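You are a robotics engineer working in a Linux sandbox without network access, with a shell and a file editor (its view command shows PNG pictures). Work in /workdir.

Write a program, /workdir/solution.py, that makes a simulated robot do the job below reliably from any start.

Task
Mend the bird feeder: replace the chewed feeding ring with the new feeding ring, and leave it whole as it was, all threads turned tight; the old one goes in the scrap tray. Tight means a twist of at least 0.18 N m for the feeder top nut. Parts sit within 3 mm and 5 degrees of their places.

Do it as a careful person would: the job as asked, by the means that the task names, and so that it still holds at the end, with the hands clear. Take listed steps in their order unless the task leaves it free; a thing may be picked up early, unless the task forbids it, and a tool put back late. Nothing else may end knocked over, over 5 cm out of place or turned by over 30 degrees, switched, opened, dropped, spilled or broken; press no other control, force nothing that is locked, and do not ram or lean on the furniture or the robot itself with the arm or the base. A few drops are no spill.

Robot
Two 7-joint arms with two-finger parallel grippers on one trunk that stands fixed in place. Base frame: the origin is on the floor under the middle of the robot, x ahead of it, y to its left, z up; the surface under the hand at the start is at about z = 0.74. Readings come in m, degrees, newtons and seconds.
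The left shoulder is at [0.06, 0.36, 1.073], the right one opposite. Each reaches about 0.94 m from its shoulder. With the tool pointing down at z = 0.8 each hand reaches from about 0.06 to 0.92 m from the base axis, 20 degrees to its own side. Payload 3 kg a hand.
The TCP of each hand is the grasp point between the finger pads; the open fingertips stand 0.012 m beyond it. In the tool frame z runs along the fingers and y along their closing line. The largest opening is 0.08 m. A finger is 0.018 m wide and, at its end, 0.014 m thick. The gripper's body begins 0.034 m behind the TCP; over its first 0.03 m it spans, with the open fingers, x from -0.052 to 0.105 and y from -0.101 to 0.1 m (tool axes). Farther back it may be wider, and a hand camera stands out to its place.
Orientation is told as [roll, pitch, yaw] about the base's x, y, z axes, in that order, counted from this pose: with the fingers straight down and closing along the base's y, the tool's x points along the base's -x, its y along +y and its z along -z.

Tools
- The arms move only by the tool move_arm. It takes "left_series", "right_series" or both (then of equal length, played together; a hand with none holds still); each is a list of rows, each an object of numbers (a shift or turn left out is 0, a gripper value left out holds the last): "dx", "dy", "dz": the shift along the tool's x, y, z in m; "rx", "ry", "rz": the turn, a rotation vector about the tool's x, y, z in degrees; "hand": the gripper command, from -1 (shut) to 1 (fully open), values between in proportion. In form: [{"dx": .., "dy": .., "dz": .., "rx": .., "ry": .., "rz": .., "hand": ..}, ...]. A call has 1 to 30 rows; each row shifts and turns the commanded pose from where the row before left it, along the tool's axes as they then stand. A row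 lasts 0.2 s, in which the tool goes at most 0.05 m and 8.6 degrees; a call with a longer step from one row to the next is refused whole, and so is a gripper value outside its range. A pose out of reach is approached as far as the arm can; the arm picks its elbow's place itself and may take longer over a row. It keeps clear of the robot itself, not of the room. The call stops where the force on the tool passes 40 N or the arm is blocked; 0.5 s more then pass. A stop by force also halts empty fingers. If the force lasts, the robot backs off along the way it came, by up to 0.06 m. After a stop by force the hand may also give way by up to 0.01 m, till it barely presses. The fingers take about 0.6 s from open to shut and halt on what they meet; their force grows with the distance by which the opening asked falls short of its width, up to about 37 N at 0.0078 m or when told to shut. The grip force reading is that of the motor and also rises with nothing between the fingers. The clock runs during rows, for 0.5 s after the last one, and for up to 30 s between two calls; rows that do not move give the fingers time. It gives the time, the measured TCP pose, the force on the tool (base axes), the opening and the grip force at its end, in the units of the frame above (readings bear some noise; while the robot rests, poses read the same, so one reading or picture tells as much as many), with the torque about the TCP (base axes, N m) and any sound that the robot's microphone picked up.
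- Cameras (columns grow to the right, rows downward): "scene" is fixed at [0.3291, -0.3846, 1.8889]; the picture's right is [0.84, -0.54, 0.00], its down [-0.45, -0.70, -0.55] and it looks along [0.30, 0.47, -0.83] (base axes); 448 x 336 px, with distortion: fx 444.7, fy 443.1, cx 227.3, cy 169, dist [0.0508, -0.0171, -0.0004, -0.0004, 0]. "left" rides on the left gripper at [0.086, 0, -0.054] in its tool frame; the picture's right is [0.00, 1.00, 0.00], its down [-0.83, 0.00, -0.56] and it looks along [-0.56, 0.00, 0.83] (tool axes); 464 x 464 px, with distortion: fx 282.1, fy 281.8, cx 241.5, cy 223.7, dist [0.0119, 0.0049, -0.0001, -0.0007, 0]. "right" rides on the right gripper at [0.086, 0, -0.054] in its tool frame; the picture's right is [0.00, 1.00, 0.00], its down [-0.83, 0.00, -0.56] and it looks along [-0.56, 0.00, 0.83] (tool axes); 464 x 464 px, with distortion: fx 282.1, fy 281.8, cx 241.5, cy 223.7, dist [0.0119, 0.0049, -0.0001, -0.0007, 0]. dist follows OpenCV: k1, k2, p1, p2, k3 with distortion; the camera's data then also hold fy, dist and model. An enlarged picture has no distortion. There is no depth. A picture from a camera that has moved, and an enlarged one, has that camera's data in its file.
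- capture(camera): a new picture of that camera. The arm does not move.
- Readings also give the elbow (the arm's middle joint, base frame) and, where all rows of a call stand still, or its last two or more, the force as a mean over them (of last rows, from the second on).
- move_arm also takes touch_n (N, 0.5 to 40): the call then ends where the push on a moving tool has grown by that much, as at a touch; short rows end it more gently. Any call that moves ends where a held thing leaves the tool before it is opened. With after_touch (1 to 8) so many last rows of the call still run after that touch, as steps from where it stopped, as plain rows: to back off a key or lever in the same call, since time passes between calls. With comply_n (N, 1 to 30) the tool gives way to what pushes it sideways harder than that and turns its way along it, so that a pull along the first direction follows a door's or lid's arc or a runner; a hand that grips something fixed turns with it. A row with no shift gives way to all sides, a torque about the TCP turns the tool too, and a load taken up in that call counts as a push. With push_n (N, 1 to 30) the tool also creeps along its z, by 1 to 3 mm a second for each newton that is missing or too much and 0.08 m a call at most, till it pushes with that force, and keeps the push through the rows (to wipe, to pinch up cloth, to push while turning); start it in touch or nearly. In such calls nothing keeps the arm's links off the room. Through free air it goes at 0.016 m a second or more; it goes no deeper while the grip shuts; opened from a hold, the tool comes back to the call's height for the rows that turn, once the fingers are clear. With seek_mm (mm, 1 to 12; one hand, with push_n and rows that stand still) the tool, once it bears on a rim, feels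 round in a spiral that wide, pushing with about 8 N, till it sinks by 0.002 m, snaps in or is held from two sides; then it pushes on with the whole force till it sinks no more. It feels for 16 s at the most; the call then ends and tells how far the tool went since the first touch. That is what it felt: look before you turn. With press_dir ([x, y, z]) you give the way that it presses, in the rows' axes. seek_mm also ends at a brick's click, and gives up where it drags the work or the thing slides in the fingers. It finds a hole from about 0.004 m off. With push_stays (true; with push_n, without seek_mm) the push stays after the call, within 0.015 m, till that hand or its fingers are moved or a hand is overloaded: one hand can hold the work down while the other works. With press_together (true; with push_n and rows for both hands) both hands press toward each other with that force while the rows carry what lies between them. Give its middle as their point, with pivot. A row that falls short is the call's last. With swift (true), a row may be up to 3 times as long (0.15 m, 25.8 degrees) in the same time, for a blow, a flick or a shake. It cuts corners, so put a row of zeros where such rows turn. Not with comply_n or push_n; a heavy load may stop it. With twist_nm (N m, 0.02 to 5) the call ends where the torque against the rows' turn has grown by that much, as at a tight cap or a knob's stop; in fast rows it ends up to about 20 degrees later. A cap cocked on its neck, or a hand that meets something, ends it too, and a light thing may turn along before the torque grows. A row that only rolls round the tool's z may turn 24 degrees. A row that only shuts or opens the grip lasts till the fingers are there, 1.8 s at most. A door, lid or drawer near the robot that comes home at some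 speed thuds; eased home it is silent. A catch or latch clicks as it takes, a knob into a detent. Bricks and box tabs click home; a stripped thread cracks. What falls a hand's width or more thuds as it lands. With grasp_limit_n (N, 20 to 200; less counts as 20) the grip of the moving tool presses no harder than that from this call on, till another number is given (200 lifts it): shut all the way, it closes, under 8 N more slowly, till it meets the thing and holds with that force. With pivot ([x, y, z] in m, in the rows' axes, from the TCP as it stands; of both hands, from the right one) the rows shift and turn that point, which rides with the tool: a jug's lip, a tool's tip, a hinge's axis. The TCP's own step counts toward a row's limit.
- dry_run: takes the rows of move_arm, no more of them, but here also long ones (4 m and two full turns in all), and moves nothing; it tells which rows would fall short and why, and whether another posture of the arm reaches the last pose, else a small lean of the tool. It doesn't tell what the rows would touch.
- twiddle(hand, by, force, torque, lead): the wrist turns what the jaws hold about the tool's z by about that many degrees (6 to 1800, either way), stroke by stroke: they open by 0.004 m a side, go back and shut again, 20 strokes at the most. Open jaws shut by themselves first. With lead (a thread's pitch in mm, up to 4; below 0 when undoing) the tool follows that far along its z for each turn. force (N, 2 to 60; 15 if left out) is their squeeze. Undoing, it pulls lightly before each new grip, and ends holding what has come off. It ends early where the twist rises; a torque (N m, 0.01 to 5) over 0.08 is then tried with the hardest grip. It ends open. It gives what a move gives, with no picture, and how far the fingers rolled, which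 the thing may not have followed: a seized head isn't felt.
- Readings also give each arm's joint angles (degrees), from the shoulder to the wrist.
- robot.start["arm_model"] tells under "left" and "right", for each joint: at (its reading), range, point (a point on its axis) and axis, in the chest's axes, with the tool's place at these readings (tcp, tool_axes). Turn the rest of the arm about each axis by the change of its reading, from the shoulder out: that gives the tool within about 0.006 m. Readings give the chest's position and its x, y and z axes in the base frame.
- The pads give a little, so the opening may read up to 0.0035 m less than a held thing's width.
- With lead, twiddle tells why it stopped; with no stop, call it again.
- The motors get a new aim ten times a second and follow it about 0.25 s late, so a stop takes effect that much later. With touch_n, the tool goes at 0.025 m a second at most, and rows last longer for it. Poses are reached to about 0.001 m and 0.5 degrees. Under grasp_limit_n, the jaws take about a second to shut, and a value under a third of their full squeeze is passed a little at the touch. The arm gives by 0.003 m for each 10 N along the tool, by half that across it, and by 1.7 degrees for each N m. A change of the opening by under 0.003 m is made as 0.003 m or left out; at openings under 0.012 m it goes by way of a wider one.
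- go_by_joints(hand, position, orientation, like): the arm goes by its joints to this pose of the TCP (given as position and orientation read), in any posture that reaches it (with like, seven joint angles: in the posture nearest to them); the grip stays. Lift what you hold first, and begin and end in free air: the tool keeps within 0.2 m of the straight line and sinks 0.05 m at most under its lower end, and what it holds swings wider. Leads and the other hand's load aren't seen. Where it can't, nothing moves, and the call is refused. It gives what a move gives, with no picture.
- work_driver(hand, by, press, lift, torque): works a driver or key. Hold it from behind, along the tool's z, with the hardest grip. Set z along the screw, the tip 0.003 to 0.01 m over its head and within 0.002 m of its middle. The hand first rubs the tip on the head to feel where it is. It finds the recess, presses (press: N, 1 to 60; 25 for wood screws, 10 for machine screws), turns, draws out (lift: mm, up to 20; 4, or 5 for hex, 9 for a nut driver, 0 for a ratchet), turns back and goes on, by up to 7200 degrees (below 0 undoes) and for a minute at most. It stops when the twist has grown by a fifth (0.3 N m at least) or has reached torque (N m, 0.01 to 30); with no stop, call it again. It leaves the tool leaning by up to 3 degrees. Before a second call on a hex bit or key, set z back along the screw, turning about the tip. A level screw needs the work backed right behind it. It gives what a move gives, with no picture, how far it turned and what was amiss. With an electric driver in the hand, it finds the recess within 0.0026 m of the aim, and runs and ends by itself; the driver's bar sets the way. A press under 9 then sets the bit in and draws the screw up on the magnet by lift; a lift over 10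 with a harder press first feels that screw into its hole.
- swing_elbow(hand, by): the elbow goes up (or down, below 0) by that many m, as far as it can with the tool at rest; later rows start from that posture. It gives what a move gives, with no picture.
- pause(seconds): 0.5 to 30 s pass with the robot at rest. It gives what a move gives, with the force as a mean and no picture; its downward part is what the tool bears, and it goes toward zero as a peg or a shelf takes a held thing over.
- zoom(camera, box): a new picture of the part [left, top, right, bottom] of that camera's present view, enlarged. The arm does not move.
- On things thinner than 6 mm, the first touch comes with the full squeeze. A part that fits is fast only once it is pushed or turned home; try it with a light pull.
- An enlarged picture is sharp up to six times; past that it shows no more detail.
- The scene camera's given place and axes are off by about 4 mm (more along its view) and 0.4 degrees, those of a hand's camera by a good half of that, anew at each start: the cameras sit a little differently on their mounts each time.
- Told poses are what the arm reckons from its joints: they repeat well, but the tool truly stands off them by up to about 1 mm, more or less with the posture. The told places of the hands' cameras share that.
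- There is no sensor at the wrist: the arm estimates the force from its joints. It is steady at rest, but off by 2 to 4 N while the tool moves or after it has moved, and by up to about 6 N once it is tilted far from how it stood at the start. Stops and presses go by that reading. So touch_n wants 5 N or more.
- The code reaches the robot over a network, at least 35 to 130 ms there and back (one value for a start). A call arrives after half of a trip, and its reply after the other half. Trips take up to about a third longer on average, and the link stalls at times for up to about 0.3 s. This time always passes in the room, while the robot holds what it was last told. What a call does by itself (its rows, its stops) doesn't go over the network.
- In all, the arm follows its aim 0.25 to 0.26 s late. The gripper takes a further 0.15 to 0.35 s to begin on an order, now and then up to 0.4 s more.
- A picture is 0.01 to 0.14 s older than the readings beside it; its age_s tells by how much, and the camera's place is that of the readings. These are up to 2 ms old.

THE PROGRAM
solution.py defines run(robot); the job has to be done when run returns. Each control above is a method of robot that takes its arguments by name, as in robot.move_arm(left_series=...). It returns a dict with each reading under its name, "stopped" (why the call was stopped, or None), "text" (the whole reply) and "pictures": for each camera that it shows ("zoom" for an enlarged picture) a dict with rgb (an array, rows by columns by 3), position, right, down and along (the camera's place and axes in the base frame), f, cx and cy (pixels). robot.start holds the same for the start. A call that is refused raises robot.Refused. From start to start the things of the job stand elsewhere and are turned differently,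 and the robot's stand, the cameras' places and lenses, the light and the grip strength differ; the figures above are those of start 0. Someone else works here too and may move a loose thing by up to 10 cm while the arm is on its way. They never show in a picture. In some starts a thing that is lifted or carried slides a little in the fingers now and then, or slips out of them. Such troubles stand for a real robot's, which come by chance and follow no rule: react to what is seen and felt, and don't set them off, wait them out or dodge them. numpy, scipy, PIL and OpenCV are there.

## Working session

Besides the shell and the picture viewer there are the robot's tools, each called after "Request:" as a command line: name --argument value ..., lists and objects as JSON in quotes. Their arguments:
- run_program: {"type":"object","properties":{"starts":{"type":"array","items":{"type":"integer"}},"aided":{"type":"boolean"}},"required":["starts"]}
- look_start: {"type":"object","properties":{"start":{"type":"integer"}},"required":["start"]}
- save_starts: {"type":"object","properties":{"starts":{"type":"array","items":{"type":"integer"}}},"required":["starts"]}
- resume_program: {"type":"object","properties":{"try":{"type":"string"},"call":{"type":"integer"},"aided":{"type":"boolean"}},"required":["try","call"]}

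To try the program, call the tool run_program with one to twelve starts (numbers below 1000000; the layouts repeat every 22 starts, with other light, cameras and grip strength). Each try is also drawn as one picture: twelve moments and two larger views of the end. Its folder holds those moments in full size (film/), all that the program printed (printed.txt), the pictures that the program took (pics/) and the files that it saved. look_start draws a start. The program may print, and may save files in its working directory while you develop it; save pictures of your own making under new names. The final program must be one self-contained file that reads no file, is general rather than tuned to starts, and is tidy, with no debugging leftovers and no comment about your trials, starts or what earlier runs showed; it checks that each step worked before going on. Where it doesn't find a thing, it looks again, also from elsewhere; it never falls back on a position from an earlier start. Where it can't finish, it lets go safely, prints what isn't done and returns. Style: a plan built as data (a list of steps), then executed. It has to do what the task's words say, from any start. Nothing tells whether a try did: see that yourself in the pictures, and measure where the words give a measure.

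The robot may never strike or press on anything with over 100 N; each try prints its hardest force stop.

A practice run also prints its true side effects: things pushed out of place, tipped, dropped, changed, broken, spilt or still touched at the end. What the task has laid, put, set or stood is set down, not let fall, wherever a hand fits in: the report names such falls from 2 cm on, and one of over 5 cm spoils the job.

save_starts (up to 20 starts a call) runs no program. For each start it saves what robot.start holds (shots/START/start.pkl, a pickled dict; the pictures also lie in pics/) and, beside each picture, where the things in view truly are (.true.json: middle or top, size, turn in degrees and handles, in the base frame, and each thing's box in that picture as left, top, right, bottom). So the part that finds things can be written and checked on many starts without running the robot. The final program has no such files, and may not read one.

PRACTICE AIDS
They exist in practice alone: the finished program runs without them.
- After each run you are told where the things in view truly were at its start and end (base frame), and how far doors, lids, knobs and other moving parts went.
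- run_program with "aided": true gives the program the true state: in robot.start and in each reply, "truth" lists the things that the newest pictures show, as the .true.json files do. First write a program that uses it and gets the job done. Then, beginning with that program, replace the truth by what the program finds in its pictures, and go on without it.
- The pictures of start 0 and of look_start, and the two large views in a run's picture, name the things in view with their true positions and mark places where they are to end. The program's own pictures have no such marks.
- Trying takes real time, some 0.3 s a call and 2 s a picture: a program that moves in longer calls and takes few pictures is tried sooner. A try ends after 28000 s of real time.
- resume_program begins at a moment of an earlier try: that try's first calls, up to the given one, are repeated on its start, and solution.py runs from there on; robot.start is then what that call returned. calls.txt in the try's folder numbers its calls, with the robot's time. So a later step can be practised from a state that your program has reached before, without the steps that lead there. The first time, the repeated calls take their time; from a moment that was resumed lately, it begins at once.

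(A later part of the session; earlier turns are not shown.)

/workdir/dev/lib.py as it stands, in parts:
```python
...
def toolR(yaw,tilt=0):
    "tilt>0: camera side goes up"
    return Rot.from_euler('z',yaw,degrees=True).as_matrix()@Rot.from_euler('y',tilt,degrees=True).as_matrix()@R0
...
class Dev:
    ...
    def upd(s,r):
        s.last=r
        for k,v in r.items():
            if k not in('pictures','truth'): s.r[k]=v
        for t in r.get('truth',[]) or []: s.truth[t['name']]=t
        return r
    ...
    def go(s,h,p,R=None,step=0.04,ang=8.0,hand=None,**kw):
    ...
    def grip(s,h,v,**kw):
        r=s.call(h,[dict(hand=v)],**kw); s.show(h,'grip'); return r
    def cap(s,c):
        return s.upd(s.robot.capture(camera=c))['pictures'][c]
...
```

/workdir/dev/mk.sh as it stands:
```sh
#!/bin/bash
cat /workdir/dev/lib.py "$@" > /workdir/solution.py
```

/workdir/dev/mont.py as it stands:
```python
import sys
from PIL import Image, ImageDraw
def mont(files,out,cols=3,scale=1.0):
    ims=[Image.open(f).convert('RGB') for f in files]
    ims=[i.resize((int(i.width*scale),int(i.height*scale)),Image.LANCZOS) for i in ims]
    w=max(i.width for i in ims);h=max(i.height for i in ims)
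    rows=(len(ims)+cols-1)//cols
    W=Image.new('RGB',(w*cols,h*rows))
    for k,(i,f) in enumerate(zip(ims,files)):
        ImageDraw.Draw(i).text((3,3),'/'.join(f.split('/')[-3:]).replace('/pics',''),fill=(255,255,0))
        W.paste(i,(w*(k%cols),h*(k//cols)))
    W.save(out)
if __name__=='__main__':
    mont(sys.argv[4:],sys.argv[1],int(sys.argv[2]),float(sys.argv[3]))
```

Request:
run_program --starts '[4,5,9,14]' --aided true

```text
start 4: the program ran to its end; ended at 76 s after 30 calls; force stops 1, the hardest at 70 N; side effects: none; picture: runs/016_start4/film.png
truly, at the start (base frame, m): bird feeder dish middle [0.62, 0.288, 0.821], turned -168.0 degrees; new feeding ring middle [0.645, 0.223, 0.77], turned -121.0 degrees; seed tube middle [0.62, 0.288, 0.816], turned -168.0 degrees; feeder roof middle [0.62, 0.288, 0.868], turned -168.0 degrees; feeder top nut middle [0.62, 0.288, 0.902], turned -168.0 degrees; chewed feeding ring middle [0.62, 0.288, 0.766], turned -168.0 degrees; bird feeder leaflet middle [0.867, 0.076, 0.873], turned -95.0 degrees; scrap tray middle [0.65, -0.33, 0.755], turned -90.0 degrees
truly, at the end (base frame, m): bird feeder dish middle [0.63, 0.329, 0.821], turned -158.0 degrees; new feeding ring middle [0.672, 0.255, 0.773], turned -75.0 degrees; seed tube middle [0.631, 0.329, 0.816], turned -157.0 degrees; feeder roof middle [0.631, 0.329, 0.868], turned -155.0 degrees; feeder top nut middle [0.63, 0.329, 0.902], turned -158.0 degrees; chewed feeding ring middle [0.631, 0.329, 0.766], turned -157.0 degrees; bird feeder leaflet middle [0.867, 0.076, 0.873], turned -95.0 degrees
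 right [0.6487, 0.2156, 0.7888] [-1.2, 65.0, -85.9] F [-3.4, 3.3, 0.7] T [0.01, 0.21, 1.15] w 0.0555 32.3 q [20.3, 72.3, 29.3, 64.2, 62.0, 37.0, 60.0] 
    bird feeder dish [0.618, 0.296, 0.821] [0.166, 0.17, 0.161] yaw -167.0 tilt 0 [0.74, 0.902]
    new feeding ring [0.646, 0.23, 0.772] [0.055, 0.055, 0.036] yaw -116.0 tilt 21 [0.741, 0.803]
go [0.6509 0.2107 0.7961] t=68.9 right [0.6518, 0.2104, 0.797] [-0.2, 65.0, -85.1] F [-1.5, 2.6, -5.8] T [0.04, 0.0, 0.7] w 0.0551 32.4 q [19.5, 70.9, 29.5, 65.7, 62.3, 36.9, 59.5] 
    bird feeder dish [0.622, 0.292, 0.821] [0.166, 0.17, 0.161] yaw -167.0 tilt 0 [0.74, 0.902]
    new feeding ring [0.649, 0.225, 0.773] [0.055, 0.055, 0.036] yaw -116.0 tilt 21 [0.742, 0.804]
go [0.6521 0.2077 0.8017] t=71.0 right [0.6506, 0.2082, 0.8027] [0.4, 65.1, -84.5] F [1.6, 3.5, 1.5] T [-0.25, -0.25, 0.24] w 0.002 34.7 q [18.9, 69.8, 29.8, 67.2, 62.5, 36.8, 58.9] STOP:stopped in row 2 (right hand): the held thing left the tool; the commanded pose is now the measured one
    bird feeder dish [0.634, 0.292, 0.821] [0.166, 0.17, 0.161] yaw -158.0 tilt 0 [0.74, 0.902]
    new feeding ring [0.671, 0.229, 0.774] [0.055, 0.055, 0.036] yaw -107.0 tilt 22 [0.743, 0.805]
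go [0.6532 0.2046 0.8074] t=72.5 right [0.6517, 0.2062, 0.8031] [-0.7, 64.7, -85.1] F [-0.7, 3.3, 0.7] T [-0.14, -0.22, 0.15] w 0.0 25.5 q [19.0, 69.6, 29.2, 66.9, 61.9, 37.5, 60.1] STOP:stopped in row 3 (right hand): the force on the tool passed its limit at 70 N (the readings are from after the stop); the commanded pose is now the measured one
    bird feeder dish [0.63, 0.329, 0.821] [0.166, 0.17, 0.161] yaw -158.0 tilt 0 [0.74, 0.901]
    new feeding ring [0.672, 0.255, 0.773] [0.055, 0.055, 0.036] yaw -76.0 tilt 23 [0.741, 0.805]
go [0.6544 0.2016 0.813 ] t=74.0 right [0.6529, 0.2024, 0.8132] [-0.7, 64.7, -85.1] F [0.0, 3.4, 0.6] T [-0.14, -0.18, 0.13] w 0.0 25.4 q [18.3, 68.1, 29.2, 68.4, 61.9, 37.8, 60.3] 
    bird feeder dish [0.63, 0.329, 0.821] [0.166, 0.17, 0.161] yaw -158.0 tilt 0 [0.74, 0.901]
    new feeding ring [0.672, 0.255, 0.773] [0.055, 0.055, 0.036] yaw -76.0 tilt 23 [0.741, 0.805]
go [0.6741 0.1495 0.8177] t=75.5 right [0.6742, 0.1503, 0.817] [-0.6, 64.8, -85.0] F [-2.7, 3.9, 1.2] T [-0.17, -0.28, 0.14] w 0.0 25.4 q [12.9, 65.1, 28.7, 73.0, 61.8, 41.0, 58.1] 
    bird feeder dish [0.63, 0.329, 0.821] [0.166, 0.17, 0.161] yaw -158.0 tilt 0 [0.74, 0.901]
    new feeding ring [0.672, 0.255, 0.773] [0.055, 0.055, 0.036] yaw -76.0 tilt 24 [0.741, 0.805]

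start 5: the program ran to its end; ended at 71 s after 29 calls; force stops 0; side effects: none; picture: runs/016_start5/film.png
truly, at the start (base frame, m): bird feeder dish middle [0.591, 0.268, 0.823], turned -111.0 degrees; new feeding ring middle [0.586, 0.361, 0.766], turned -100.0 degrees; seed tube middle [0.591, 0.269, 0.818], turned -110.0 degrees; feeder roof middle [0.591, 0.268, 0.87], turned -110.0 degrees; feeder top nut middle [0.591, 0.266, 0.904], turned -111.0 degrees; chewed feeding ring middle [0.59, 0.27, 0.768], turned -110.0 degrees; feeder scrap top [0.65, -0.18, 0.744], turned -90.0 degrees; scrap tray middle [0.65, -0.18, 0.755], turned -90.0 degrees; bird feeder leaflet middle [0.862, 0.041, 0.873], turned -85.0 degrees
truly, at the end (base frame, m): bird feeder dish middle [0.594, 0.293, 0.823], turned -108.0 degrees; new feeding ring middle [0.584, 0.386, 0.767], turned -97.0 degrees; seed tube middle [0.594, 0.292, 0.818], turned -108.0 degrees; feeder roof middle [0.594, 0.291, 0.87], turned -109.0 degrees; chewed feeding ring middle [0.593, 0.294, 0.768], turned -108.0 degrees; feeder scrap top [0.65, -0.18, 0.744], turned -90.0 degrees; scrap tray middle [0.65, -0.18, 0.755], turned -90.0 degrees; bird feeder leaflet middle [0.862, 0.041, 0.873], turned -85.0 degrees
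39, 0.907]
    new feeding ring [0.586, 0.361, 0.766] [0.055, 0.055, 0.036] yaw -100.0 tilt 20 [0.738, 0.795]
go [0.5847 0.3695 0.7852] t=65.1 left [0.5851, 0.3678, 0.7821] [-1.2, 65.0, 92.2] F [1.0, -1.0, -7.9] T [0.21, -0.69, -0.38] w 0.0566 28.6 q [-17.4, 41.1, -1.1, 114.3, 66.6, 73.9, 24.0] 
    bird feeder dish [0.592, 0.268, 0.824] [0.166, 0.17, 0.161] yaw -111.0 tilt 2 [0.738, 0.909]
    new feeding ring [0.586, 0.362, 0.767] [0.055, 0.055, 0.036] yaw -100.0 tilt 20 [0.739, 0.796]
go [0.5846 0.3728 0.7909] t=66.6 left [0.5853, 0.3711, 0.791] [-1.4, 65.2, 91.8] F [0.8, -1.2, -8.6] T [0.18, -0.74, 0.08] w 0.0566 28.8 q [-17.6, 40.1, -1.3, 114.5, 66.2, 74.6, 24.5] 
    bird feeder dish [0.592, 0.27, 0.826] [0.166, 0.17, 0.161] yaw -111.0 tilt 4 [0.737, 0.916]
    new feeding ring [0.586, 0.366, 0.774] [0.055, 0.055, 0.036] yaw -100.0 tilt 18 [0.747, 0.801]
go [0.5844 0.376  0.7965] t=67.9 left [0.5839, 0.3777, 0.7971] [-0.8, 65.0, 92.2] F [-0.1, -1.4, -7.3] T [0.31, -0.48, -0.61] w 0.0566 27.9 q [-18.0, 39.3, -1.7, 114.7, 65.3, 75.3, 25.1] 
    bird feeder dish [0.592, 0.277, 0.828] [0.166, 0.17, 0.161] yaw -111.0 tilt 6 [0.736, 0.921]
    new feeding ring [0.584, 0.374, 0.778] [0.055, 0.055, 0.036] yaw -99.0 tilt 16 [0.752, 0.805]
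go [0.5842 0.3793 0.8022] t=68.9 left [0.5844, 0.38, 0.802] [-0.8, 65.0, 92.2] F [-1.1, 1.7, -7.5] T [0.21, -0.44, -0.41] w 0.0566 29.1 q [-18.1, 38.8, -1.9, 114.7, 64.9, 75.7, 25.5] 
    bird feeder dish [0.594, 0.281, 0.829] [0.166, 0.17, 0.161] yaw -110.0 tilt 7 [0.735, 0.923]
    new feeding ring [0.584, 0.378, 0.781] [0.055, 0.055, 0.036] yaw -98.0 tilt 16 [0.755, 0.807]
go [0.584  0.3825 0.8078] t=70.2 left [0.584, 0.3825, 0.8078] [-0.7, 65.1, 92.4] F [-0.3, 3.6, -2.4] T [0.12, -0.27, -0.08] w 0.0511 4.9 q [-18.3, 38.0, -2.0, 114.9, 64.7, 76.2, 25.9] 
    bird feeder dish [0.595, 0.293, 0.823] [0.166, 0.17, 0.161] yaw -108.0 tilt 2 [0.739, 0.908]
    new feeding ring [0.585, 0.386, 0.767] [0.055, 0.055, 0.036] yaw -97.0 tilt 21 [0.738, 0.795]
go [0.581  0.4382 0.8125] t=70.8 left [0.584, 0.3915, 0.8106] [-1.0, 65.1, 92.4] F [1.0, 1.7, 0.8] T [0.17, -0.31, -0.34] w 0.0027 0.1 q [-18.8, 37.9, -2.5, 114.7, 64.3, 76.8, 26.0] STOP:stopped in row 1 (left hand): the held thing left the tool; the commanded pose is now the measured one
    bird feeder dish [0.594, 0.293, 0.823] [0.166, 0.17, 0.161] yaw -108.0 tilt 2 [0.739, 0.907]
    new feeding ring [0.584, 0.386, 0.767] [0.055, 0.055, 0.036] yaw -97.0 tilt 20 [0.738, 0.796]

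start 9: the program ran to its end; ended at 70 s after 29 calls; force stops 0; side effects: none; picture: runs/016_start9/film.png
truly, at the start (base frame, m): bird feeder dish middle [0.707, 0.188, 0.822], turned -71.0 degrees; new feeding ring middle [0.687, 0.278, 0.766], turned -94.0 degrees; seed tube middle [0.707, 0.188, 0.817], turned -71.0 degrees; feeder roof middle [0.707, 0.187, 0.869], turned -71.0 degrees; feeder top nut middle [0.707, 0.187, 0.903], turned -71.0 degrees; chewed feeding ring middle [0.707, 0.188, 0.767], turned -71.0 degrees; feeder scrap top [0.75, -0.13, 0.744], turned -90.0 degrees; scrap tray middle [0.75, -0.13, 0.755], turned -90.0 degrees
truly, at the end (base frame, m): bird feeder dish middle [0.709, 0.164, 0.821], turned -57.0 degrees; new feeding ring middle [0.674, 0.251, 0.767], turned -87.0 degrees; seed tube middle [0.709, 0.164, 0.816], turned -57.0 degrees; feeder roof middle [0.709, 0.164, 0.868], turned -56.0 degrees; feeder top nut middle [0.709, 0.164, 0.902], turned -57.0 degrees; chewed feeding ring middle [0.709, 0.164, 0.766], turned -57.0 degrees; feeder scrap top [0.75, -0.13, 0.744], turned -90.0 degrees; scrap tray middle [0.75, -0.13, 0.755], turned -90.0 degrees; bird feeder leaflet middle [0.983, 0.211, 0.873], turned -76.0 degrees
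yaw -61.0 tilt 0 [0.74, 0.903]
    new feeding ring [0.659, 0.274, 0.766] [0.055, 0.055, 0.036] yaw -88.0 tilt 21 [0.737, 0.796]
go [0.6553 0.2814 0.7838] t=64.3 left [0.6529, 0.2816, 0.7797] [1.0, 64.8, 112.1] F [-0.5, -2.8, -8.2] T [-0.73, -0.5, -0.45] w 0.0566 43.4 q [-12.3, 41.7, 7.0, 114.4, 89.8, 57.2, 27.2] 
    bird feeder dish [0.696, 0.185, 0.823] [0.166, 0.17, 0.161] yaw -59.0 tilt 2 [0.739, 0.907]
    new feeding ring [0.658, 0.272, 0.771] [0.055, 0.055, 0.036] yaw -86.0 tilt 19 [0.743, 0.799]
go [0.6541 0.2844 0.7895] t=65.4 left [0.6559, 0.2831, 0.7885] [-0.1, 64.9, 111.7] F [-1.6, 1.1, -0.7] T [-0.14, -0.28, -0.12] w 0.0 32.9 q [-12.3, 40.5, 7.0, 114.9, 90.2, 57.0, 27.5] STOP:stopped in row 3 (left hand): the held thing left the tool; the commanded pose is now the measured one
    bird feeder dish [0.708, 0.164, 0.821] [0.166, 0.17, 0.161] yaw -57.0 tilt 0 [0.74, 0.902]
    new feeding ring [0.669, 0.249, 0.767] [0.055, 0.055, 0.036] yaw -85.0 tilt 20 [0.738, 0.795]
go [0.6529 0.2875 0.7951] t=66.6 left [0.6528, 0.2874, 0.7955] [-0.1, 64.9, 111.7] F [-1.9, 1.5, 0.0] T [-0.15, -0.31, -0.16] w 0.0 33.1 q [-12.7, 39.2, 6.8, 115.9, 89.8, 57.4, 27.8] 
    bird feeder dish [0.709, 0.164, 0.821] [0.166, 0.17, 0.161] yaw -57.0 tilt 0 [0.74, 0.902]
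    new feeding ring [0.671, 0.25, 0.767] [0.055, 0.055, 0.036] yaw -86.0 tilt 20 [0.738, 0.795]
go [0.6516 0.2905 0.8008] t=67.8 left [0.6511, 0.2907, 0.8005] [0.0, 64.9, 111.8] F [-1.7, 2.1, 0.7] T [0.04, -0.27, -0.25] w 0.0 33.2 q [-13.0, 38.4, 6.7, 116.6, 89.4, 57.7, 28.1] 
    bird feeder dish [0.709, 0.164, 0.821] [0.166, 0.17, 0.161] yaw -57.0 tilt 0 [0.74, 0.901]
    new feeding ring [0.673, 0.251, 0.767] [0.055, 0.055, 0.036] yaw -85.0 tilt 20 [0.738, 0.795]
go [0.6504 0.2935 0.8064] t=69.0 left [0.6507, 0.293, 0.8063] [0.0, 64.9, 111.7] F [-1.3, 2.3, -0.3] T [-0.21, -0.19, -0.23] w 0.0 32.8 q [-13.1, 37.5, 6.6, 117.0, 89.0, 57.9, 28.5] 
    bird feeder dish [0.709, 0.164, 0.821] [0.166, 0.17, 0.161] yaw -57.0 tilt 0 [0.74, 0.901]
    new feeding ring [0.674, 0.251, 0.767] [0.055, 0.055, 0.036] yaw -87.0 tilt 20 [0.738, 0.796]
go [0.6296 0.3452 0.8111] t=69.9 left [0.6301, 0.3452, 0.8118] [-0.1, 64.9, 111.6] F [-2.4, 0.1, -0.9] T [-0.03, -0.29, -0.05] w 0.0 33.1 q [-17.0, 35.5, 3.8, 119.5, 84.7, 62.2, 27.9] 
    bird feeder dish [0.709, 0.164, 0.821] [0.166, 0.17, 0.161] yaw -57.0 tilt 0 [0.74, 0.901]
    new feeding ring [0.674, 0.251, 0.767] [0.055, 0.055, 0.036] yaw -87.0 tilt 20 [0.738, 0.796]

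start 14: the program ran to its end; ended at 73 s after 29 calls; force stops 0; side effects: none; picture: runs/016_start14/film.png
truly, at the start (base frame, m): bird feeder dish middle [0.644, 0.381, 0.822], turned -80.0 degrees; new feeding ring middle [0.637, 0.473, 0.766], turned -71.0 degrees; seed tube middle [0.644, 0.38, 0.817], turned -79.0 degrees; feeder roof middle [0.644, 0.379, 0.869], turned -78.0 degrees; feeder top nut middle [0.644, 0.379, 0.903], turned -80.0 degrees; chewed feeding ring middle [0.644, 0.381, 0.768], turned -79.0 degrees; feeder scrap top [0.65, -0.08, 0.744], turned -90.0 degrees; scrap tray middle [0.65, -0.08, 0.755], turned -90.0 degrees
truly, at the end (base frame, m): bird feeder dish middle [0.63, 0.351, 0.822], turned -79.0 degrees; new feeding ring middle [0.634, 0.444, 0.766], turned -79.0 degrees; seed tube middle [0.63, 0.35, 0.817], turned -79.0 degrees; feeder roof middle [0.63, 0.35, 0.869], turned -77.0 degrees; feeder top nut middle [0.63, 0.35, 0.903], turned -79.0 degrees; chewed feeding ring middle [0.63, 0.351, 0.767], turned -79.0 degrees; feeder scrap top [0.65, -0.08, 0.744], turned -90.0 degrees; bird feeder leaflet middle [0.937, 0.373, 0.873], turned -80.0 degrees; scrap tray middle [0.65, -0.08, 0.755], turned -90.0 degrees
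, 0.055, 0.036] yaw -75.0 tilt 19 [0.739, 0.794]
go [0.6356 0.481  0.7813] t=66.9 left [0.6364, 0.4804, 0.7842] [0.1, 65.1, 94.6] F [-1.5, -3.7, -1.8] T [0.03, 0.09, 0.17] w 0.0 26.4 q [-30.8, 51.2, 3.6, 94.1, 54.9, 80.3, 33.0] STOP:stopped in row 3 (left hand): the held thing left the tool; the commanded pose is now the measured one
    bird feeder dish [0.635, 0.347, 0.822] [0.166, 0.17, 0.161] yaw -83.0 tilt 1 [0.74, 0.905]
    new feeding ring [0.64, 0.44, 0.766] [0.055, 0.055, 0.036] yaw -80.0 tilt 19 [0.738, 0.794]
go [0.6353 0.4843 0.787 ] t=67.5 left [0.6363, 0.4808, 0.7841] [0.2, 65.1, 94.6] F [-1.5, -3.7, -1.7] T [0.04, 0.09, 0.17] w 0.0 26.7 q [-30.8, 51.2, 3.6, 94.1, 54.9, 80.3, 33.0] STOP:stopped in row 1 (left hand): the held thing left the tool; the commanded pose is now the measured one
    bird feeder dish [0.634, 0.347, 0.822] [0.166, 0.17, 0.161] yaw -83.0 tilt 1 [0.74, 0.905]
    new feeding ring [0.639, 0.44, 0.766] [0.055, 0.055, 0.036] yaw -80.0 tilt 19 [0.739, 0.794]
go [0.6351 0.4875 0.7926] t=69.0 left [0.6347, 0.4878, 0.7922] [0.1, 65.1, 94.6] F [-2.0, -4.2, -3.4] T [-0.09, -0.02, 0.19] w 0.0 26.9 q [-31.2, 50.4, 3.3, 94.2, 54.5, 81.1, 33.3] 
    bird feeder dish [0.633, 0.348, 0.822] [0.166, 0.17, 0.161] yaw -82.0 tilt 1 [0.74, 0.904]
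    new feeding ring [0.638, 0.441, 0.766] [0.055, 0.055, 0.036] yaw -80.0 tilt 19 [0.739, 0.794]
go [0.6348 0.4908 0.7983] t=70.3 left [0.6352, 0.4907, 0.7985] [0.1, 65.1, 94.6] F [-2.2, -5.5, -2.9] T [0.06, 0.05, 0.22] w 0.0 26.5 q [-31.4, 49.9, 3.2, 94.1, 54.3, 81.7, 33.7] 
    bird feeder dish [0.632, 0.349, 0.822] [0.166, 0.17, 0.161] yaw -81.0 tilt 1 [0.74, 0.904]
    new feeding ring [0.637, 0.442, 0.766] [0.055, 0.055, 0.036] yaw -80.0 tilt 19 [0.739, 0.794]
go [0.6346 0.494  0.8039] t=71.6 left [0.6349, 0.4932, 0.8041] [0.2, 65.1, 94.6] F [-1.9, -5.4, -3.3] T [-0.07, 0.02, 0.17] w 0.0 25.6 q [-31.6, 49.3, 3.1, 94.3, 54.2, 82.1, 34.0] 
    bird feeder dish [0.631, 0.35, 0.822] [0.166, 0.17, 0.161] yaw -80.0 tilt 1 [0.74, 0.904]
    new feeding ring [0.635, 0.443, 0.766] [0.055, 0.055, 0.036] yaw -80.0 tilt 19 [0.739, 0.794]
go [0.6303 0.5496 0.8086] t=72.7 left [0.6298, 0.5504, 0.8085] [0.2, 65.1, 94.7] F [-1.9, -5.2, -2.5] T [0.05, -0.09, 0.29] w 0.0 26.1 q [-35.1, 52.5, 1.3, 87.0, 51.2, 87.8, 34.9] 
    bird feeder dish [0.63, 0.351, 0.822] [0.166, 0.17, 0.161] yaw -79.0 tilt 1 [0.74, 0.903]
    new feeding ring [0.634, 0.444, 0.766] [0.055, 0.055, 0.036] yaw -80.0 tilt 20 [0.739, 0.794]
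```

```bash
cd /workdir/runs; for s in 4 5 9 14; do echo == $s; cut -c1-200 016_start$s/printed.txt | sed 's/\[0.166, 0.17, 0.161\]//; s/\[0.055, 0.055, 0.036\]//; s/ q \[.*\]//' | head -36; done; ls 016_start5/pics/*.png; python ../dev/mont.py ../dev/m.png 6 0.65 $(for s in 4 5 9 14; do ls 016_start$s/pics/*.png | tail -n +8 | head -6; done)
```

```text
== 4
    bird feeder dish [0.62, 0.288, 0.821]  yaw -168.0 tilt 0 [0.74, 0.901]
    new feeding ring [0.645, 0.223, 0.77]  yaw -121.0 tilt 20 [0.74, 0.801]
go [0.4 0.5 1.1] t=1.8 left [0.3997, 0.5002, 1.0999] [-0.1, -0.1, -0.1] F [2.5, -0.2, -0.3] T [0.02, 0.32, -0.08] w 0.08 0.2 
go [0.695 0.193 1.02 ] t=3.9 right [0.6857, 0.1202, 1.0287] [0.0, 0.0, 0.0] F [0.6, 1.1, 0.3] T [0.0, -0.03, 0.09] w 0.08 0.1 
t 16.5
    bird feeder dish [0.62, 0.288, 0.821]  yaw -168.0 tilt 0 [0.74, 0.901]
    new feeding ring [0.645, 0.222, 0.771]  yaw -118.0 tilt 22 [0.74, 0.802]
t 29.4
    bird feeder dish [0.62, 0.288, 0.821]  yaw -168.0 tilt 0 [0.74, 0.901]
    new feeding ring [0.645, 0.222, 0.771]  yaw -118.0 tilt 22 [0.74, 0.802]
t 42.2
    bird feeder dish [0.62, 0.288, 0.821]  yaw -168.0 tilt 0 [0.74, 0.901]
    new feeding ring [0.645, 0.222, 0.771]  yaw -118.0 tilt 22 [0.74, 0.802]
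t 55.0
    bird feeder dish [0.62, 0.288, 0.821]  yaw -168.0 tilt 0 [0.74, 0.901]
    new feeding ring [0.645, 0.222, 0.771]  yaw -118.0 tilt 22 [0.74, 0.802]
go [0.6679 0.1614 0.9842] t=56.1 right [0.6809, 0.1263, 1.0204] [0.9, 1.8, -11.2] F [0.1, 0.2, -0.6] T [-0.04, -0.08, -0.02] w 0.08 0.0 
go [0.6679 0.1614 0.9042] t=59.2 right [0.668, 0.1605, 0.9041] [-0.1, 64.8, -85.3] F [-0.9, 4.3, 2.0] T [-0.05, -0.25, 0.06] w 0.08 0.0 
go [0.6644 0.1708 0.8342] t=60.4 right [0.6641, 0.171, 0.8329] [0.2, 65.0, -84.6] F [-0.6, 3.0, 0.8] T [0.01, -0.29, 0.19] w 0.08 0.0 
    bird feeder dish [0.62, 0.288, 0.821]  yaw -168.0 tilt 0 [0.74, 0.901]
    new feeding ring [0.645, 0.222, 0.771]  yaw -118.0 tilt 22 [0.74, 0.802]
go [0.6467 0.2175 0.7842] t=64.0 right [0.6478, 0.2186, 0.7842] [0.2, 65.0, -84.6] F [-1.1, 3.0, -0.1] T [-0.08, -0.1, 0.12] w 0.08 0.0 
grip t=65.8 right [0.6486, 0.2168, 0.7848] [-1.5, 65.1, -86.1] F [0.9, 4.3, 0.3] T [-0.13, 0.27, 1.41] w 0.0559 35.1 
    bird feeder dish [0.618, 0.296, 0.821]  yaw -166.0 tilt 0 [0.74, 0.902]
    new feeding ring [0.646, 0.23, 0.772]  yaw -116.0 tilt 21 [0.741, 0.803]
go [0.6498 0.2138 0.7904] t=67.2 right [0.6487, 0.2156, 0.7888] [-1.2, 65.0, -85.9] F [-3.4, 3.3, 0.7] T [0.01, 0.21, 1.15] w 0.0555 32.3 
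    bird feeder dish [0.618, 0.296, 0.821]  yaw -167.0 tilt 0 [0.74, 0.902]
    new feeding ring [0.646, 0.23, 0.772]  yaw -116.0 tilt 21 [0.741, 0.803]
go [0.6509 0.2107 0.7961] t=68.9 right [0.6518, 0.2104, 0.797] [-0.2, 65.0, -85.1] F [-1.5, 2.6, -5.8] T [0.04, 0.0, 0.7] w 0.0551 32.4 
    bird feeder dish [0.622, 0.292, 0.821]  yaw -167.0 tilt 0 [0.74, 0.902]
    new feeding ring [0.649, 0.225, 0.773]  yaw -116.0 tilt 21 [0.742, 0.804]
go [0.6521 0.2077 0.8017] t=71.0 right [0.6506, 0.2082, 0.8027] [0.4, 65.1, -84.5] F [1.6, 3.5, 1.5] T [-0.25, -0.25, 0.24] w 0.002 34.7 STOP:stopped in ro
    bird feeder dish [0.634, 0.292, 0.821]  yaw -158.0 tilt 0 [0.74, 0.902]
    new feeding ring [0.671, 0.229, 0.774]  yaw -107.0 tilt 22 [0.743, 0.805]
go [0.6532 0.2046 0.8074] t=72.5 right [0.6517, 0.2062, 0.8031] [-0.7, 64.7, -85.1] F [-0.7, 3.3, 0.7] T [-0.14, -0.22, 0.15] w 0.0 25.5 STOP:stopped in ro
    bird feeder dish [0.63, 0.329, 0.821]  yaw -158.0 tilt 0 [0.74, 0.901]
== 5
    bird feeder dish [0.591, 0.268, 0.823]  yaw -111.0 tilt 2 [0.739, 0.907]
    new feeding ring [0.586, 0.361, 0.766]  yaw -100.0 tilt 20 [0.738, 0.795]
go [0.636 0.391 1.02 ] t=1.8 left [0.6358, 0.3916, 1.0204] [-0.1, 0.1, -0.1] F [-0.8, 1.0, 0.1] T [-0.07, -0.25, 0.04] w 0.08 0.0 
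t 14.3
    bird feeder dish [0.591, 0.268, 0.823]  yaw -111.0 tilt 2 [0.739, 0.907]
    new feeding ring [0.586, 0.361, 0.766]  yaw -100.0 tilt 20 [0.738, 0.795]
t 27.0
    bird feeder dish [0.591, 0.268, 0.823]  yaw -111.0 tilt 2 [0.739, 0.907]
    new feeding ring [0.586, 0.361, 0.766]  yaw -100.0 tilt 20 [0.738, 0.795]
t 39.7
    bird feeder dish [0.591, 0.268, 0.823]  yaw -111.0 tilt 2 [0.739, 0.907]
    new feeding ring [0.586, 0.361, 0.766]  yaw -100.0 tilt 20 [0.738, 0.795]
t 52.3
    bird feeder dish [0.591, 0.268, 0.823]  yaw -111.0 tilt 2 [0.739, 0.907]
    new feeding ring [0.586, 0.361, 0.766]  yaw -100.0 tilt 20 [0.738, 0.795]
go [0.5825 0.4257 0.9792] t=54.7 left [0.5829, 0.4259, 0.9788] [0.0, 10.0, 60.2] F [-1.6, 0.7, -0.3] T [-0.07, -0.44, 0.03] w 0.08 0.1 
go [0.5825 0.4257 0.8992] t=57.1 left [0.5829, 0.426, 0.9003] [-0.4, 65.1, 92.4] F [-0.8, 2.4, 2.2] T [0.38, -0.24, -0.21] w 0.08 0.0 
go [0.5831 0.4157 0.8292] t=58.0 left [0.5828, 0.4152, 0.8291] [0.9, 64.9, 93.9] F [-0.1, 2.3, 1.3] T [0.18, -0.41, -0.23] w 0.08 0.1 
    bird feeder dish [0.591, 0.268, 0.823]  yaw -111.0 tilt 2 [0.739, 0.907]
    new feeding ring [0.586, 0.361, 0.766]  yaw -100.0 tilt 20 [0.738, 0.795]
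go [0.5857 0.3658 0.7792] t=61.7 left [0.5852, 0.3665, 0.7788] [-0.1, 64.9, 93.0] F [-1.4, 2.6, 1.1] T [0.05, -0.41, -0.15] w 0.08 0.1 
grip t=63.9 left [0.5849, 0.3663, 0.7796] [-1.2, 64.9, 91.8] F [-2.8, 2.9, 3.3] T [0.2, -0.57, -0.22] w 0.0566 28.9 
    bird feeder dish [0.591, 0.268, 0.823]  yaw -111.0 tilt 2 [0.739, 0.907]
    new feeding ring [0.586, 0.361, 0.766]  yaw -100.0 tilt 20 [0.738, 0.795]
go [0.5847 0.3695 0.7852] t=65.1 left [0.5851, 0.3678, 0.7821] [-1.2, 65.0, 92.2] F [1.0, -1.0, -7.9] T [0.21, -0.69, -0.38] w 0.0566 28.6 
    bird feeder dish [0.592, 0.268, 0.824]  yaw -111.0 tilt 2 [0.738, 0.909]
    new feeding ring [0.586, 0.362, 0.767]  yaw -100.0 tilt 20 [0.739, 0.796]
go [0.5846 0.3728 0.7909] t=66.6 left [0.5853, 0.3711, 0.791] [-1.4, 65.2, 91.8] F [0.8, -1.2, -8.6] T [0.18, -0.74, 0.08] w 0.0566 28.8 
    bird feeder dish [0.592, 0.27, 0.826]  yaw -111.0 tilt 4 [0.737, 0.916]
    new feeding ring [0.586, 0.366, 0.774]  yaw -100.0 tilt 18 [0.747, 0.801]
go [0.5844 0.376  0.7965] t=67.9 left [0.5839, 0.3777, 0.7971] [-0.8, 65.0, 92.2] F [-0.1, -1.4, -7.3] T [0.31, -0.48, -0.61] w 0.0566 27.9 
    bird feeder dish [0.592, 0.277, 0.828]  yaw -111.0 tilt 6 [0.736, 0.921]
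    new feeding ring [0.584, 0.374, 0.778]  yaw -99.0 tilt 16 [0.752, 0.805]
go [0.5842 0.3793 0.8022] t=68.9 left [0.5844, 0.38, 0.802] [-0.8, 65.0, 92.2] F [-1.1, 1.7, -7.5] T [0.21, -0.44, -0.41] w 0.0566 29.1 
    bird feeder dish [0.594, 0.281, 0.829]  yaw -110.0 tilt 7 [0.735, 0.923]
    new feeding ring [0.584, 0.378, 0.781]  yaw -98.0 tilt 16 [0.755, 0.807]
== 9
    bird feeder dish [0.707, 0.188, 0.822]  yaw -71.0 tilt 1 [0.74, 0.905]
    new feeding ring [0.687, 0.278, 0.766]  yaw -94.0 tilt 19 [0.737, 0.795]
go [0.737 0.308 1.02 ] t=1.7 left [0.7371, 0.3086, 1.0202] [0.0, 0.2, 0.0] F [-0.5, 0.0, 0.0] T [-0.18, -0.15, -0.25] w 0.0799 0.0 
t 14.3
    bird feeder dish [0.693, 0.187, 0.821]  yaw -61.0 tilt 0 [0.74, 0.902]
    new feeding ring [0.658, 0.274, 0.766]  yaw -88.0 tilt 20 [0.737, 0.795]
t 26.9
    bird feeder dish [0.693, 0.187, 0.821]  yaw -61.0 tilt 0 [0.74, 0.902]
    new feeding ring [0.658, 0.274, 0.766]  yaw -88.0 tilt 20 [0.737, 0.795]
t 39.4
    bird feeder dish [0.693, 0.187, 0.821]  yaw -61.0 tilt 0 [0.74, 0.902]
    new feeding ring [0.658, 0.274, 0.766]  yaw -88.0 tilt 20 [0.737, 0.795]
t 52.0
    bird feeder dish [0.693, 0.187, 0.821]  yaw -61.0 tilt 0 [0.74, 0.902]
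    new feeding ring [0.658, 0.274, 0.766]  yaw -88.0 tilt 20 [0.737, 0.795]
go [0.6338 0.3341 0.9792] t=54.2 left [0.6329, 0.3344, 0.9794] [0.2, 10.1, 60.2] F [-1.4, 0.7, 0.2] T [0.1, -0.38, 0.1] w 0.0799 0.2 
go [0.6338 0.3341 0.8992] t=56.7 left [0.6349, 0.3333, 0.8993] [-0.1, 65.0, 111.6] F [-2.0, 1.2, 0.0] T [-0.04, -0.26, -0.04] w 0.0799 0.0 
go [0.6376 0.3248 0.8292] t=57.7 left [0.6374, 0.3251, 0.8304] [-0.7, 65.4, 111.3] F [-1.3, 3.0, 0.4] T [-0.06, -0.18, -0.29] w 0.0799 0.1 
    bird feeder dish [0.693, 0.187, 0.821]  yaw -61.0 tilt 0 [0.74, 0.902]
    new feeding ring [0.658, 0.274, 0.766]  yaw -88.0 tilt 20 [0.737, 0.795]
go [0.6562 0.2784 0.7792] t=61.3 left [0.6567, 0.278, 0.778] [-0.3, 64.9, 111.6] F [-3.3, 2.3, 0.2] T [-0.05, -0.19, 0.14] w 0.0799 0.0 
grip t=63.1 left [0.6565, 0.2784, 0.7782] [2.0, 65.0, 113.4] F [-2.0, 3.4, 0.6] T [-0.36, -0.02, -0.09] w 0.0559 43.7 
    bird feeder dish [0.693, 0.187, 0.821]  yaw -61.0 tilt 0 [0.74, 0.903]
    new feeding ring [0.659, 0.274, 0.766]  yaw -88.0 tilt 21 [0.737, 0.796]
go [0.6553 0.2814 0.7838] t=64.3 left [0.6529, 0.2816, 0.7797] [1.0, 64.8, 112.1] F [-0.5, -2.8, -8.2] T [-0.73, -0.5, -0.45] w 0.0566 43.4 
    bird feeder dish [0.696, 0.185, 0.823]  yaw -59.0 tilt 2 [0.739, 0.907]
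    new feeding ring [0.658, 0.272, 0.771]  yaw -86.0 tilt 19 [0.743, 0.799]
go [0.6541 0.2844 0.7895] t=65.4 left [0.6559, 0.2831, 0.7885] [-0.1, 64.9, 111.7] F [-1.6, 1.1, -0.7] T [-0.14, -0.28, -0.12] w 0.0 32.9 STOP:stopped in 
    bird feeder dish [0.708, 0.164, 0.821]  yaw -57.0 tilt 0 [0.74, 0.902]
    new feeding ring [0.669, 0.249, 0.767]  yaw -85.0 tilt 20 [0.738, 0.795]
go [0.6529 0.2875 0.7951] t=66.6 left [0.6528, 0.2874, 0.7955] [-0.1, 64.9, 111.7] F [-1.9, 1.5, 0.0] T [-0.15, -0.31, -0.16] w 0.0 33.1 
    bird feeder dish [0.709, 0.164, 0.821]  yaw -57.0 tilt 0 [0.74, 0.902]
    new feeding ring [0.671, 0.25, 0.767]  yaw -86.0 tilt 20 [0.738, 0.795]
go [0.6516 0.2905 0.8008] t=67.8 left [0.6511, 0.2907, 0.8005] [0.0, 64.9, 111.8] F [-1.7, 2.1, 0.7] T [0.04, -0.27, -0.25] w 0.0 33.2 
    bird feeder dish [0.709, 0.164, 0.821]  yaw -57.0 tilt 0 [0.74, 0.901]
    new feeding ring [0.673, 0.251, 0.767]  yaw -85.0 tilt 20 [0.738, 0.795]
== 14
    bird feeder dish [0.644, 0.381, 0.822]  yaw -80.0 tilt 1 [0.74, 0.905]
    new feeding ring [0.637, 0.473, 0.766]  yaw -71.0 tilt 19 [0.739, 0.792]
go [0.687 0.503 1.02 ] t=2.2 left [0.6865, 0.503, 1.02] [0.0, 0.2, 0.0] F [-1.6, -0.8, -0.1] T [0.13, -0.14, -0.22] w 0.08 0.1 
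t 14.8
    bird feeder dish [0.644, 0.381, 0.822]  yaw -79.0 tilt 1 [0.74, 0.905]
    new feeding ring [0.637, 0.473, 0.766]  yaw -71.0 tilt 19 [0.739, 0.793]
t 27.4
    bird feeder dish [0.644, 0.381, 0.822]  yaw -79.0 tilt 1 [0.74, 0.905]
    new feeding ring [0.637, 0.473, 0.766]  yaw -71.0 tilt 19 [0.739, 0.793]
t 40.1
    bird feeder dish [0.644, 0.381, 0.822]  yaw -79.0 tilt 1 [0.74, 0.905]
    new feeding ring [0.637, 0.473, 0.766]  yaw -71.0 tilt 19 [0.739, 0.793]
t 52.8
    bird feeder dish [0.644, 0.381, 0.822]  yaw -79.0 tilt 1 [0.74, 0.905]
    new feeding ring [0.637, 0.473, 0.766]  yaw -71.0 tilt 19 [0.739, 0.793]
go [0.6321 0.5376 0.9792] t=55.1 left [0.6327, 0.538, 0.98] [0.1, 9.9, 60.0] F [-0.7, -0.8, -0.4] T [0.14, -0.03, 0.02] w 0.08 0.1 
go [0.6321 0.5376 0.8992] t=57.5 left [0.632, 0.5367, 0.8991] [-0.4, 65.2, 94.0] F [-1.5, -4.0, -1.2] T [0.04, 0.02, 0.19] w 0.08 0.1 
go [0.6328 0.5276 0.8292] t=58.5 left [0.6325, 0.5284, 0.8288] [0.3, 64.9, 94.4] F [-3.2, -3.9, -1.7] T [0.05, 0.03, 0.24] w 0.08 0.1 
    bird feeder dish [0.644, 0.381, 0.822]  yaw -79.0 tilt 1 [0.74, 0.905]
    new feeding ring [0.637, 0.473, 0.766]  yaw -71.0 tilt 19 [0.739, 0.793]
go [0.6366 0.4778 0.7792] t=62.2 left [0.637, 0.4773, 0.7792] [0.4, 64.9, 95.0] F [-1.9, -3.4, -1.4] T [0.08, -0.05, 0.24] w 0.08 0.0 
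grip t=64.4 left [0.6358, 0.4778, 0.7757] [0.7, 65.3, 95.3] F [-1.2, -2.1, -2.8] T [-0.24, 0.17, 0.38] w 0.0567 33.9 
    bird feeder dish [0.641, 0.372, 0.823]  yaw -80.0 tilt 1 [0.739, 0.906]
    new feeding ring [0.637, 0.466, 0.767]  yaw -75.0 tilt 19 [0.739, 0.794]
go [0.6356 0.481  0.7813] t=66.9 left [0.6364, 0.4804, 0.7842] [0.1, 65.1, 94.6] F [-1.5, -3.7, -1.8] T [0.03, 0.09, 0.17] w 0.0 26.4 STOP:stopped in row 3
    bird feeder dish [0.635, 0.347, 0.822]  yaw -83.0 tilt 1 [0.74, 0.905]
    new feeding ring [0.64, 0.44, 0.766]  yaw -80.0 tilt 19 [0.738, 0.794]
go [0.6353 0.4843 0.787 ] t=67.5 left [0.6363, 0.4808, 0.7841] [0.2, 65.1, 94.6] F [-1.5, -3.7, -1.7] T [0.04, 0.09, 0.17] w 0.0 26.7 STOP:stopped in row 1
    bird feeder dish [0.634, 0.347, 0.822]  yaw -83.0 tilt 1 [0.74, 0.905]
    new feeding ring [0.639, 0.44, 0.766]  yaw -80.0 tilt 19 [0.739, 0.794]
go [0.6351 0.4875 0.7926] t=69.0 left [0.6347, 0.4878, 0.7922] [0.1, 65.1, 94.6] F [-2.0, -4.2, -3.4] T [-0.09, -0.02, 0.19] w 0.0 26.9 
    bird feeder dish [0.633, 0.348, 0.822]  yaw -82.0 tilt 1 [0.74, 0.904]
    new feeding ring [0.638, 0.441, 0.766]  yaw -80.0 tilt 19 [0.739, 0.794]
go [0.6348 0.4908 0.7983] t=70.3 left [0.6352, 0.4907, 0.7985] [0.1, 65.1, 94.6] F [-2.2, -5.5, -2.9] T [0.06, 0.05, 0.22] w 0.0 26.5 
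    bird feeder dish [0.632, 0.349, 0.822]  yaw -81.0 tilt 1 [0.74, 0.904]
    new feeding ring [0.637, 0.442, 0.766]  yaw -80.0 tilt 19 [0.739, 0.794]
016_start5/pics/000_left.png
016_start5/pics/000_right.png
016_start5/pics/000_scene.png
016_start5/pics/004_left.png
016_start5/pics/007_left.png
016_start5/pics/010_left.png
016_start5/pics/013_left.png
016_start5/pics/018_left.png
016_start5/pics/020_left.png
016_start5/pics/023_left.png
016_start5/pics/025_left.png
016_start5/pics/027_left.png
016_start5/pics/029_left.png
016_start5/pics/032_left.png
016_start5/pics/034_left.png
016_start5/pics/036_left.png
```

View /workdir/dev/m.png

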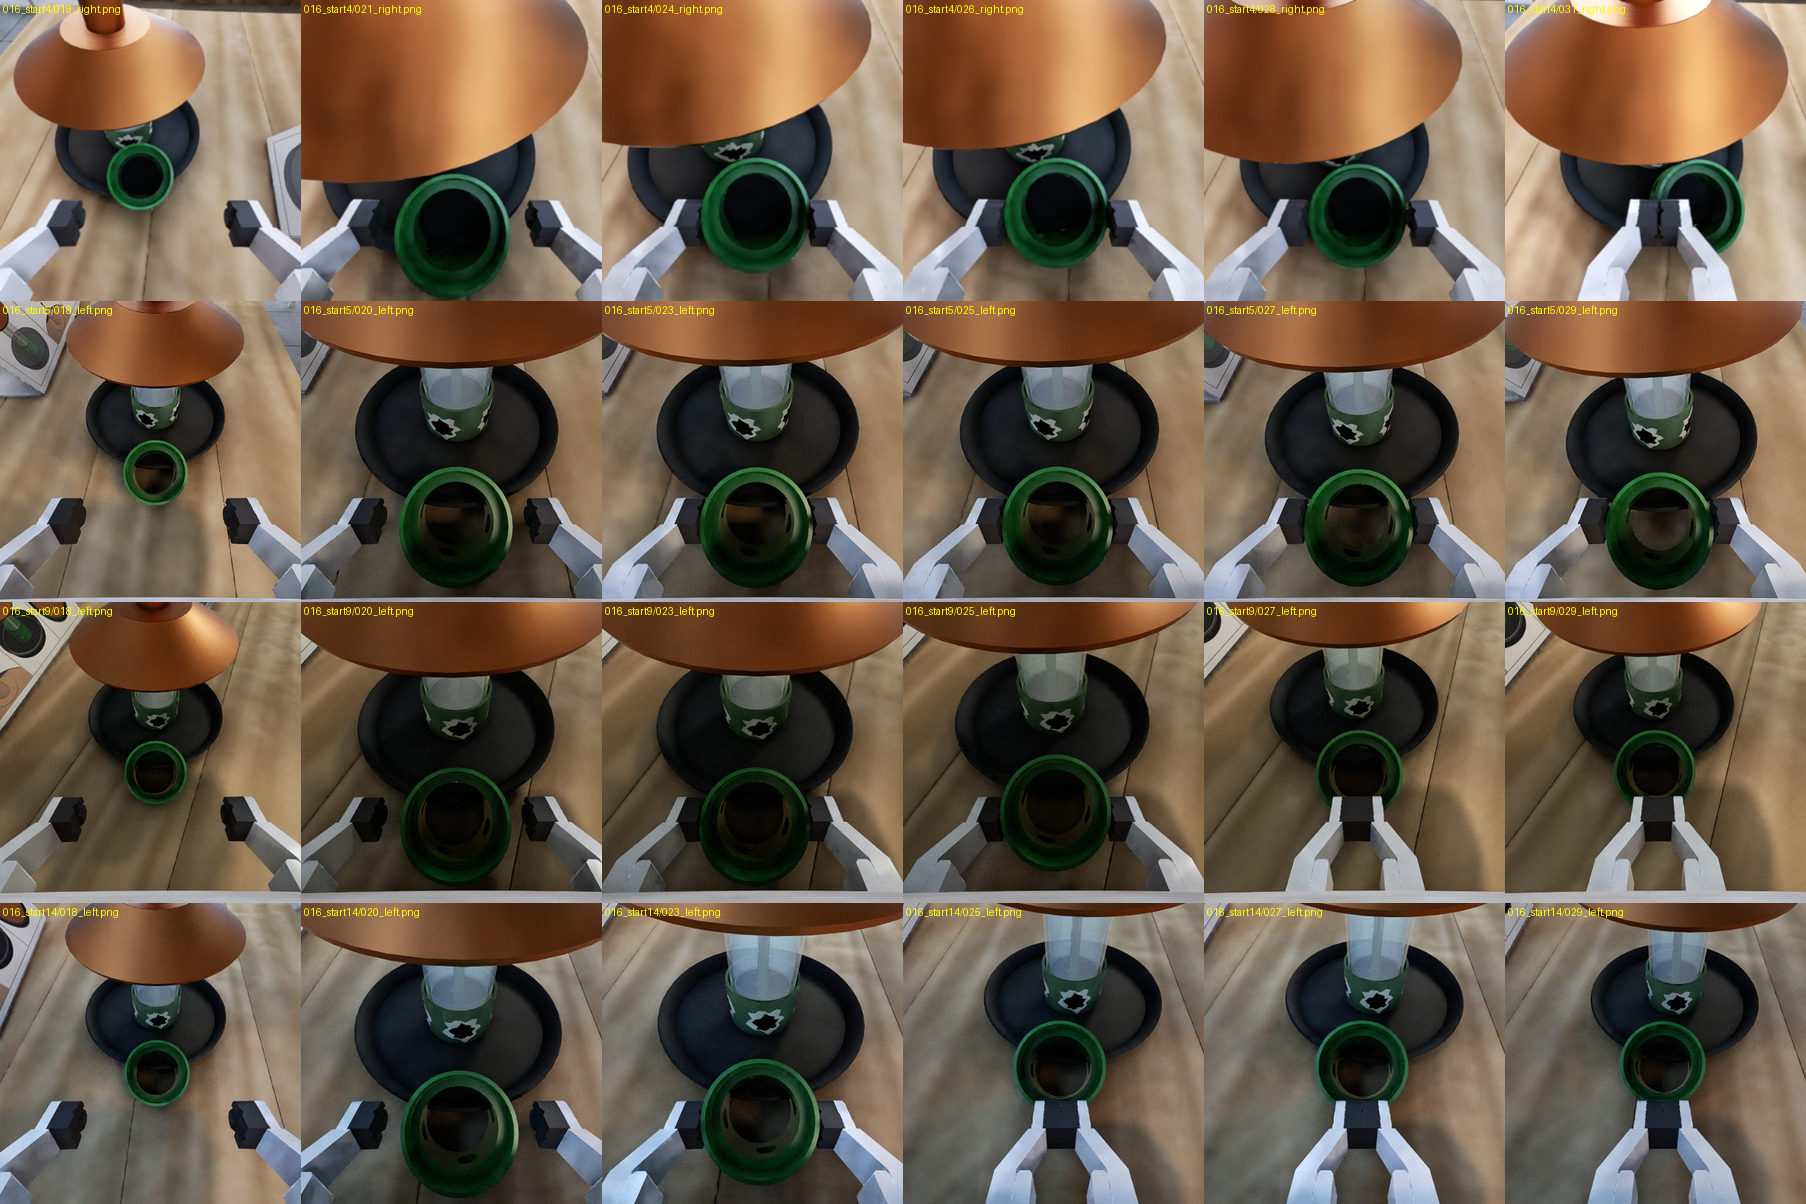

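```bash
cd /workdir/dev; cat > e14.py <<'E'
def rel(d,tag):
    d.cap('left'); a=d.truth['new feeding ring']; b=d.truth['bird feeder dish']; r=d.r
    v=np.array(a['centre'])-b['centre']
    print('%-10s ring'%tag,a['centre'],'tilt',a['tilt'],'yaw',a['yaw'],'| dish',b['centre'],'tilt',b['tilt'],'yaw',b['yaw'],'| dist %.4f ang %.0f'%(np.linalg.norm(v),np.degrees(np.arctan2(v[1],v[0]))-b['yaw']),'F',r['left_contact_force'],'T',r['left_wrist_torque'],'w',r['left_gripper_width'],d.last.get('stopped') or '')
def run(robot):
    d=Dev(robot); d.show=lambda *a:None; h='left'
    c=np.array(d.truth['new feeding ring']['centre'])
    d.go(h,[c[0]+0.02,c[1]+0.05,1.0],toolR(-45,0)); d.upd(robot.pause(seconds=5))
    d.go(h,[c[0],c[1]+0.06,0.9],toolR(-88,-35)); rel(d,'look')
    c=np.array(d.truth['new feeding ring']['centre']); f=np.array(d.truth['bird feeder dish']['centre'])
    u=(c-f)*[1,1,0]; u/=np.linalg.norm(u); yaw=np.degrees(np.arctan2(u[1],u[0]))
    ax=u*np.sin(np.radians(20))+np.array([0,0,np.cos(np.radians(20))]); t=np.cross([0,0,1],u); rad=np.cross(t,ax)
    g=c+ax*0.008; R=toolR(yaw-180,-33)
    d.go(h,g-R[:,2]*0.05,R); d.go(h,g,R,step=0.005,touch_n=8); rel(d,'at'); d.grip(h,-1); rel(d,'grip')
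    lift=0.006
    def to(axis,deg):
        Q=Rot.from_rotvec(axis*np.radians(deg)).as_matrix()
        r=d.go(h,c+ax*lift+Q@(g-c),Q@R,step=0.003,ang=4)
        if r['stopped']: print(r['stopped'])
        return d.r['left_gripper_width']>0.05
    to(ax,0); rel(d,'lift')
    for name,axis,amp in (('rad',rad,10),('twist',ax,20),('tan',t,10)):
        for k in range(3):
            for s in (1,-1):
                ok=to(axis,s*amp); rel(d,'%s %d'%(name,s))
                if not ok: return
        to(axis,0); rel(d,'mid')
        lift+=0.003
    lift=0.03; to(ax,0); rel(d,'up')
E
./mk.sh e14.py
```

```text
(no output)
```

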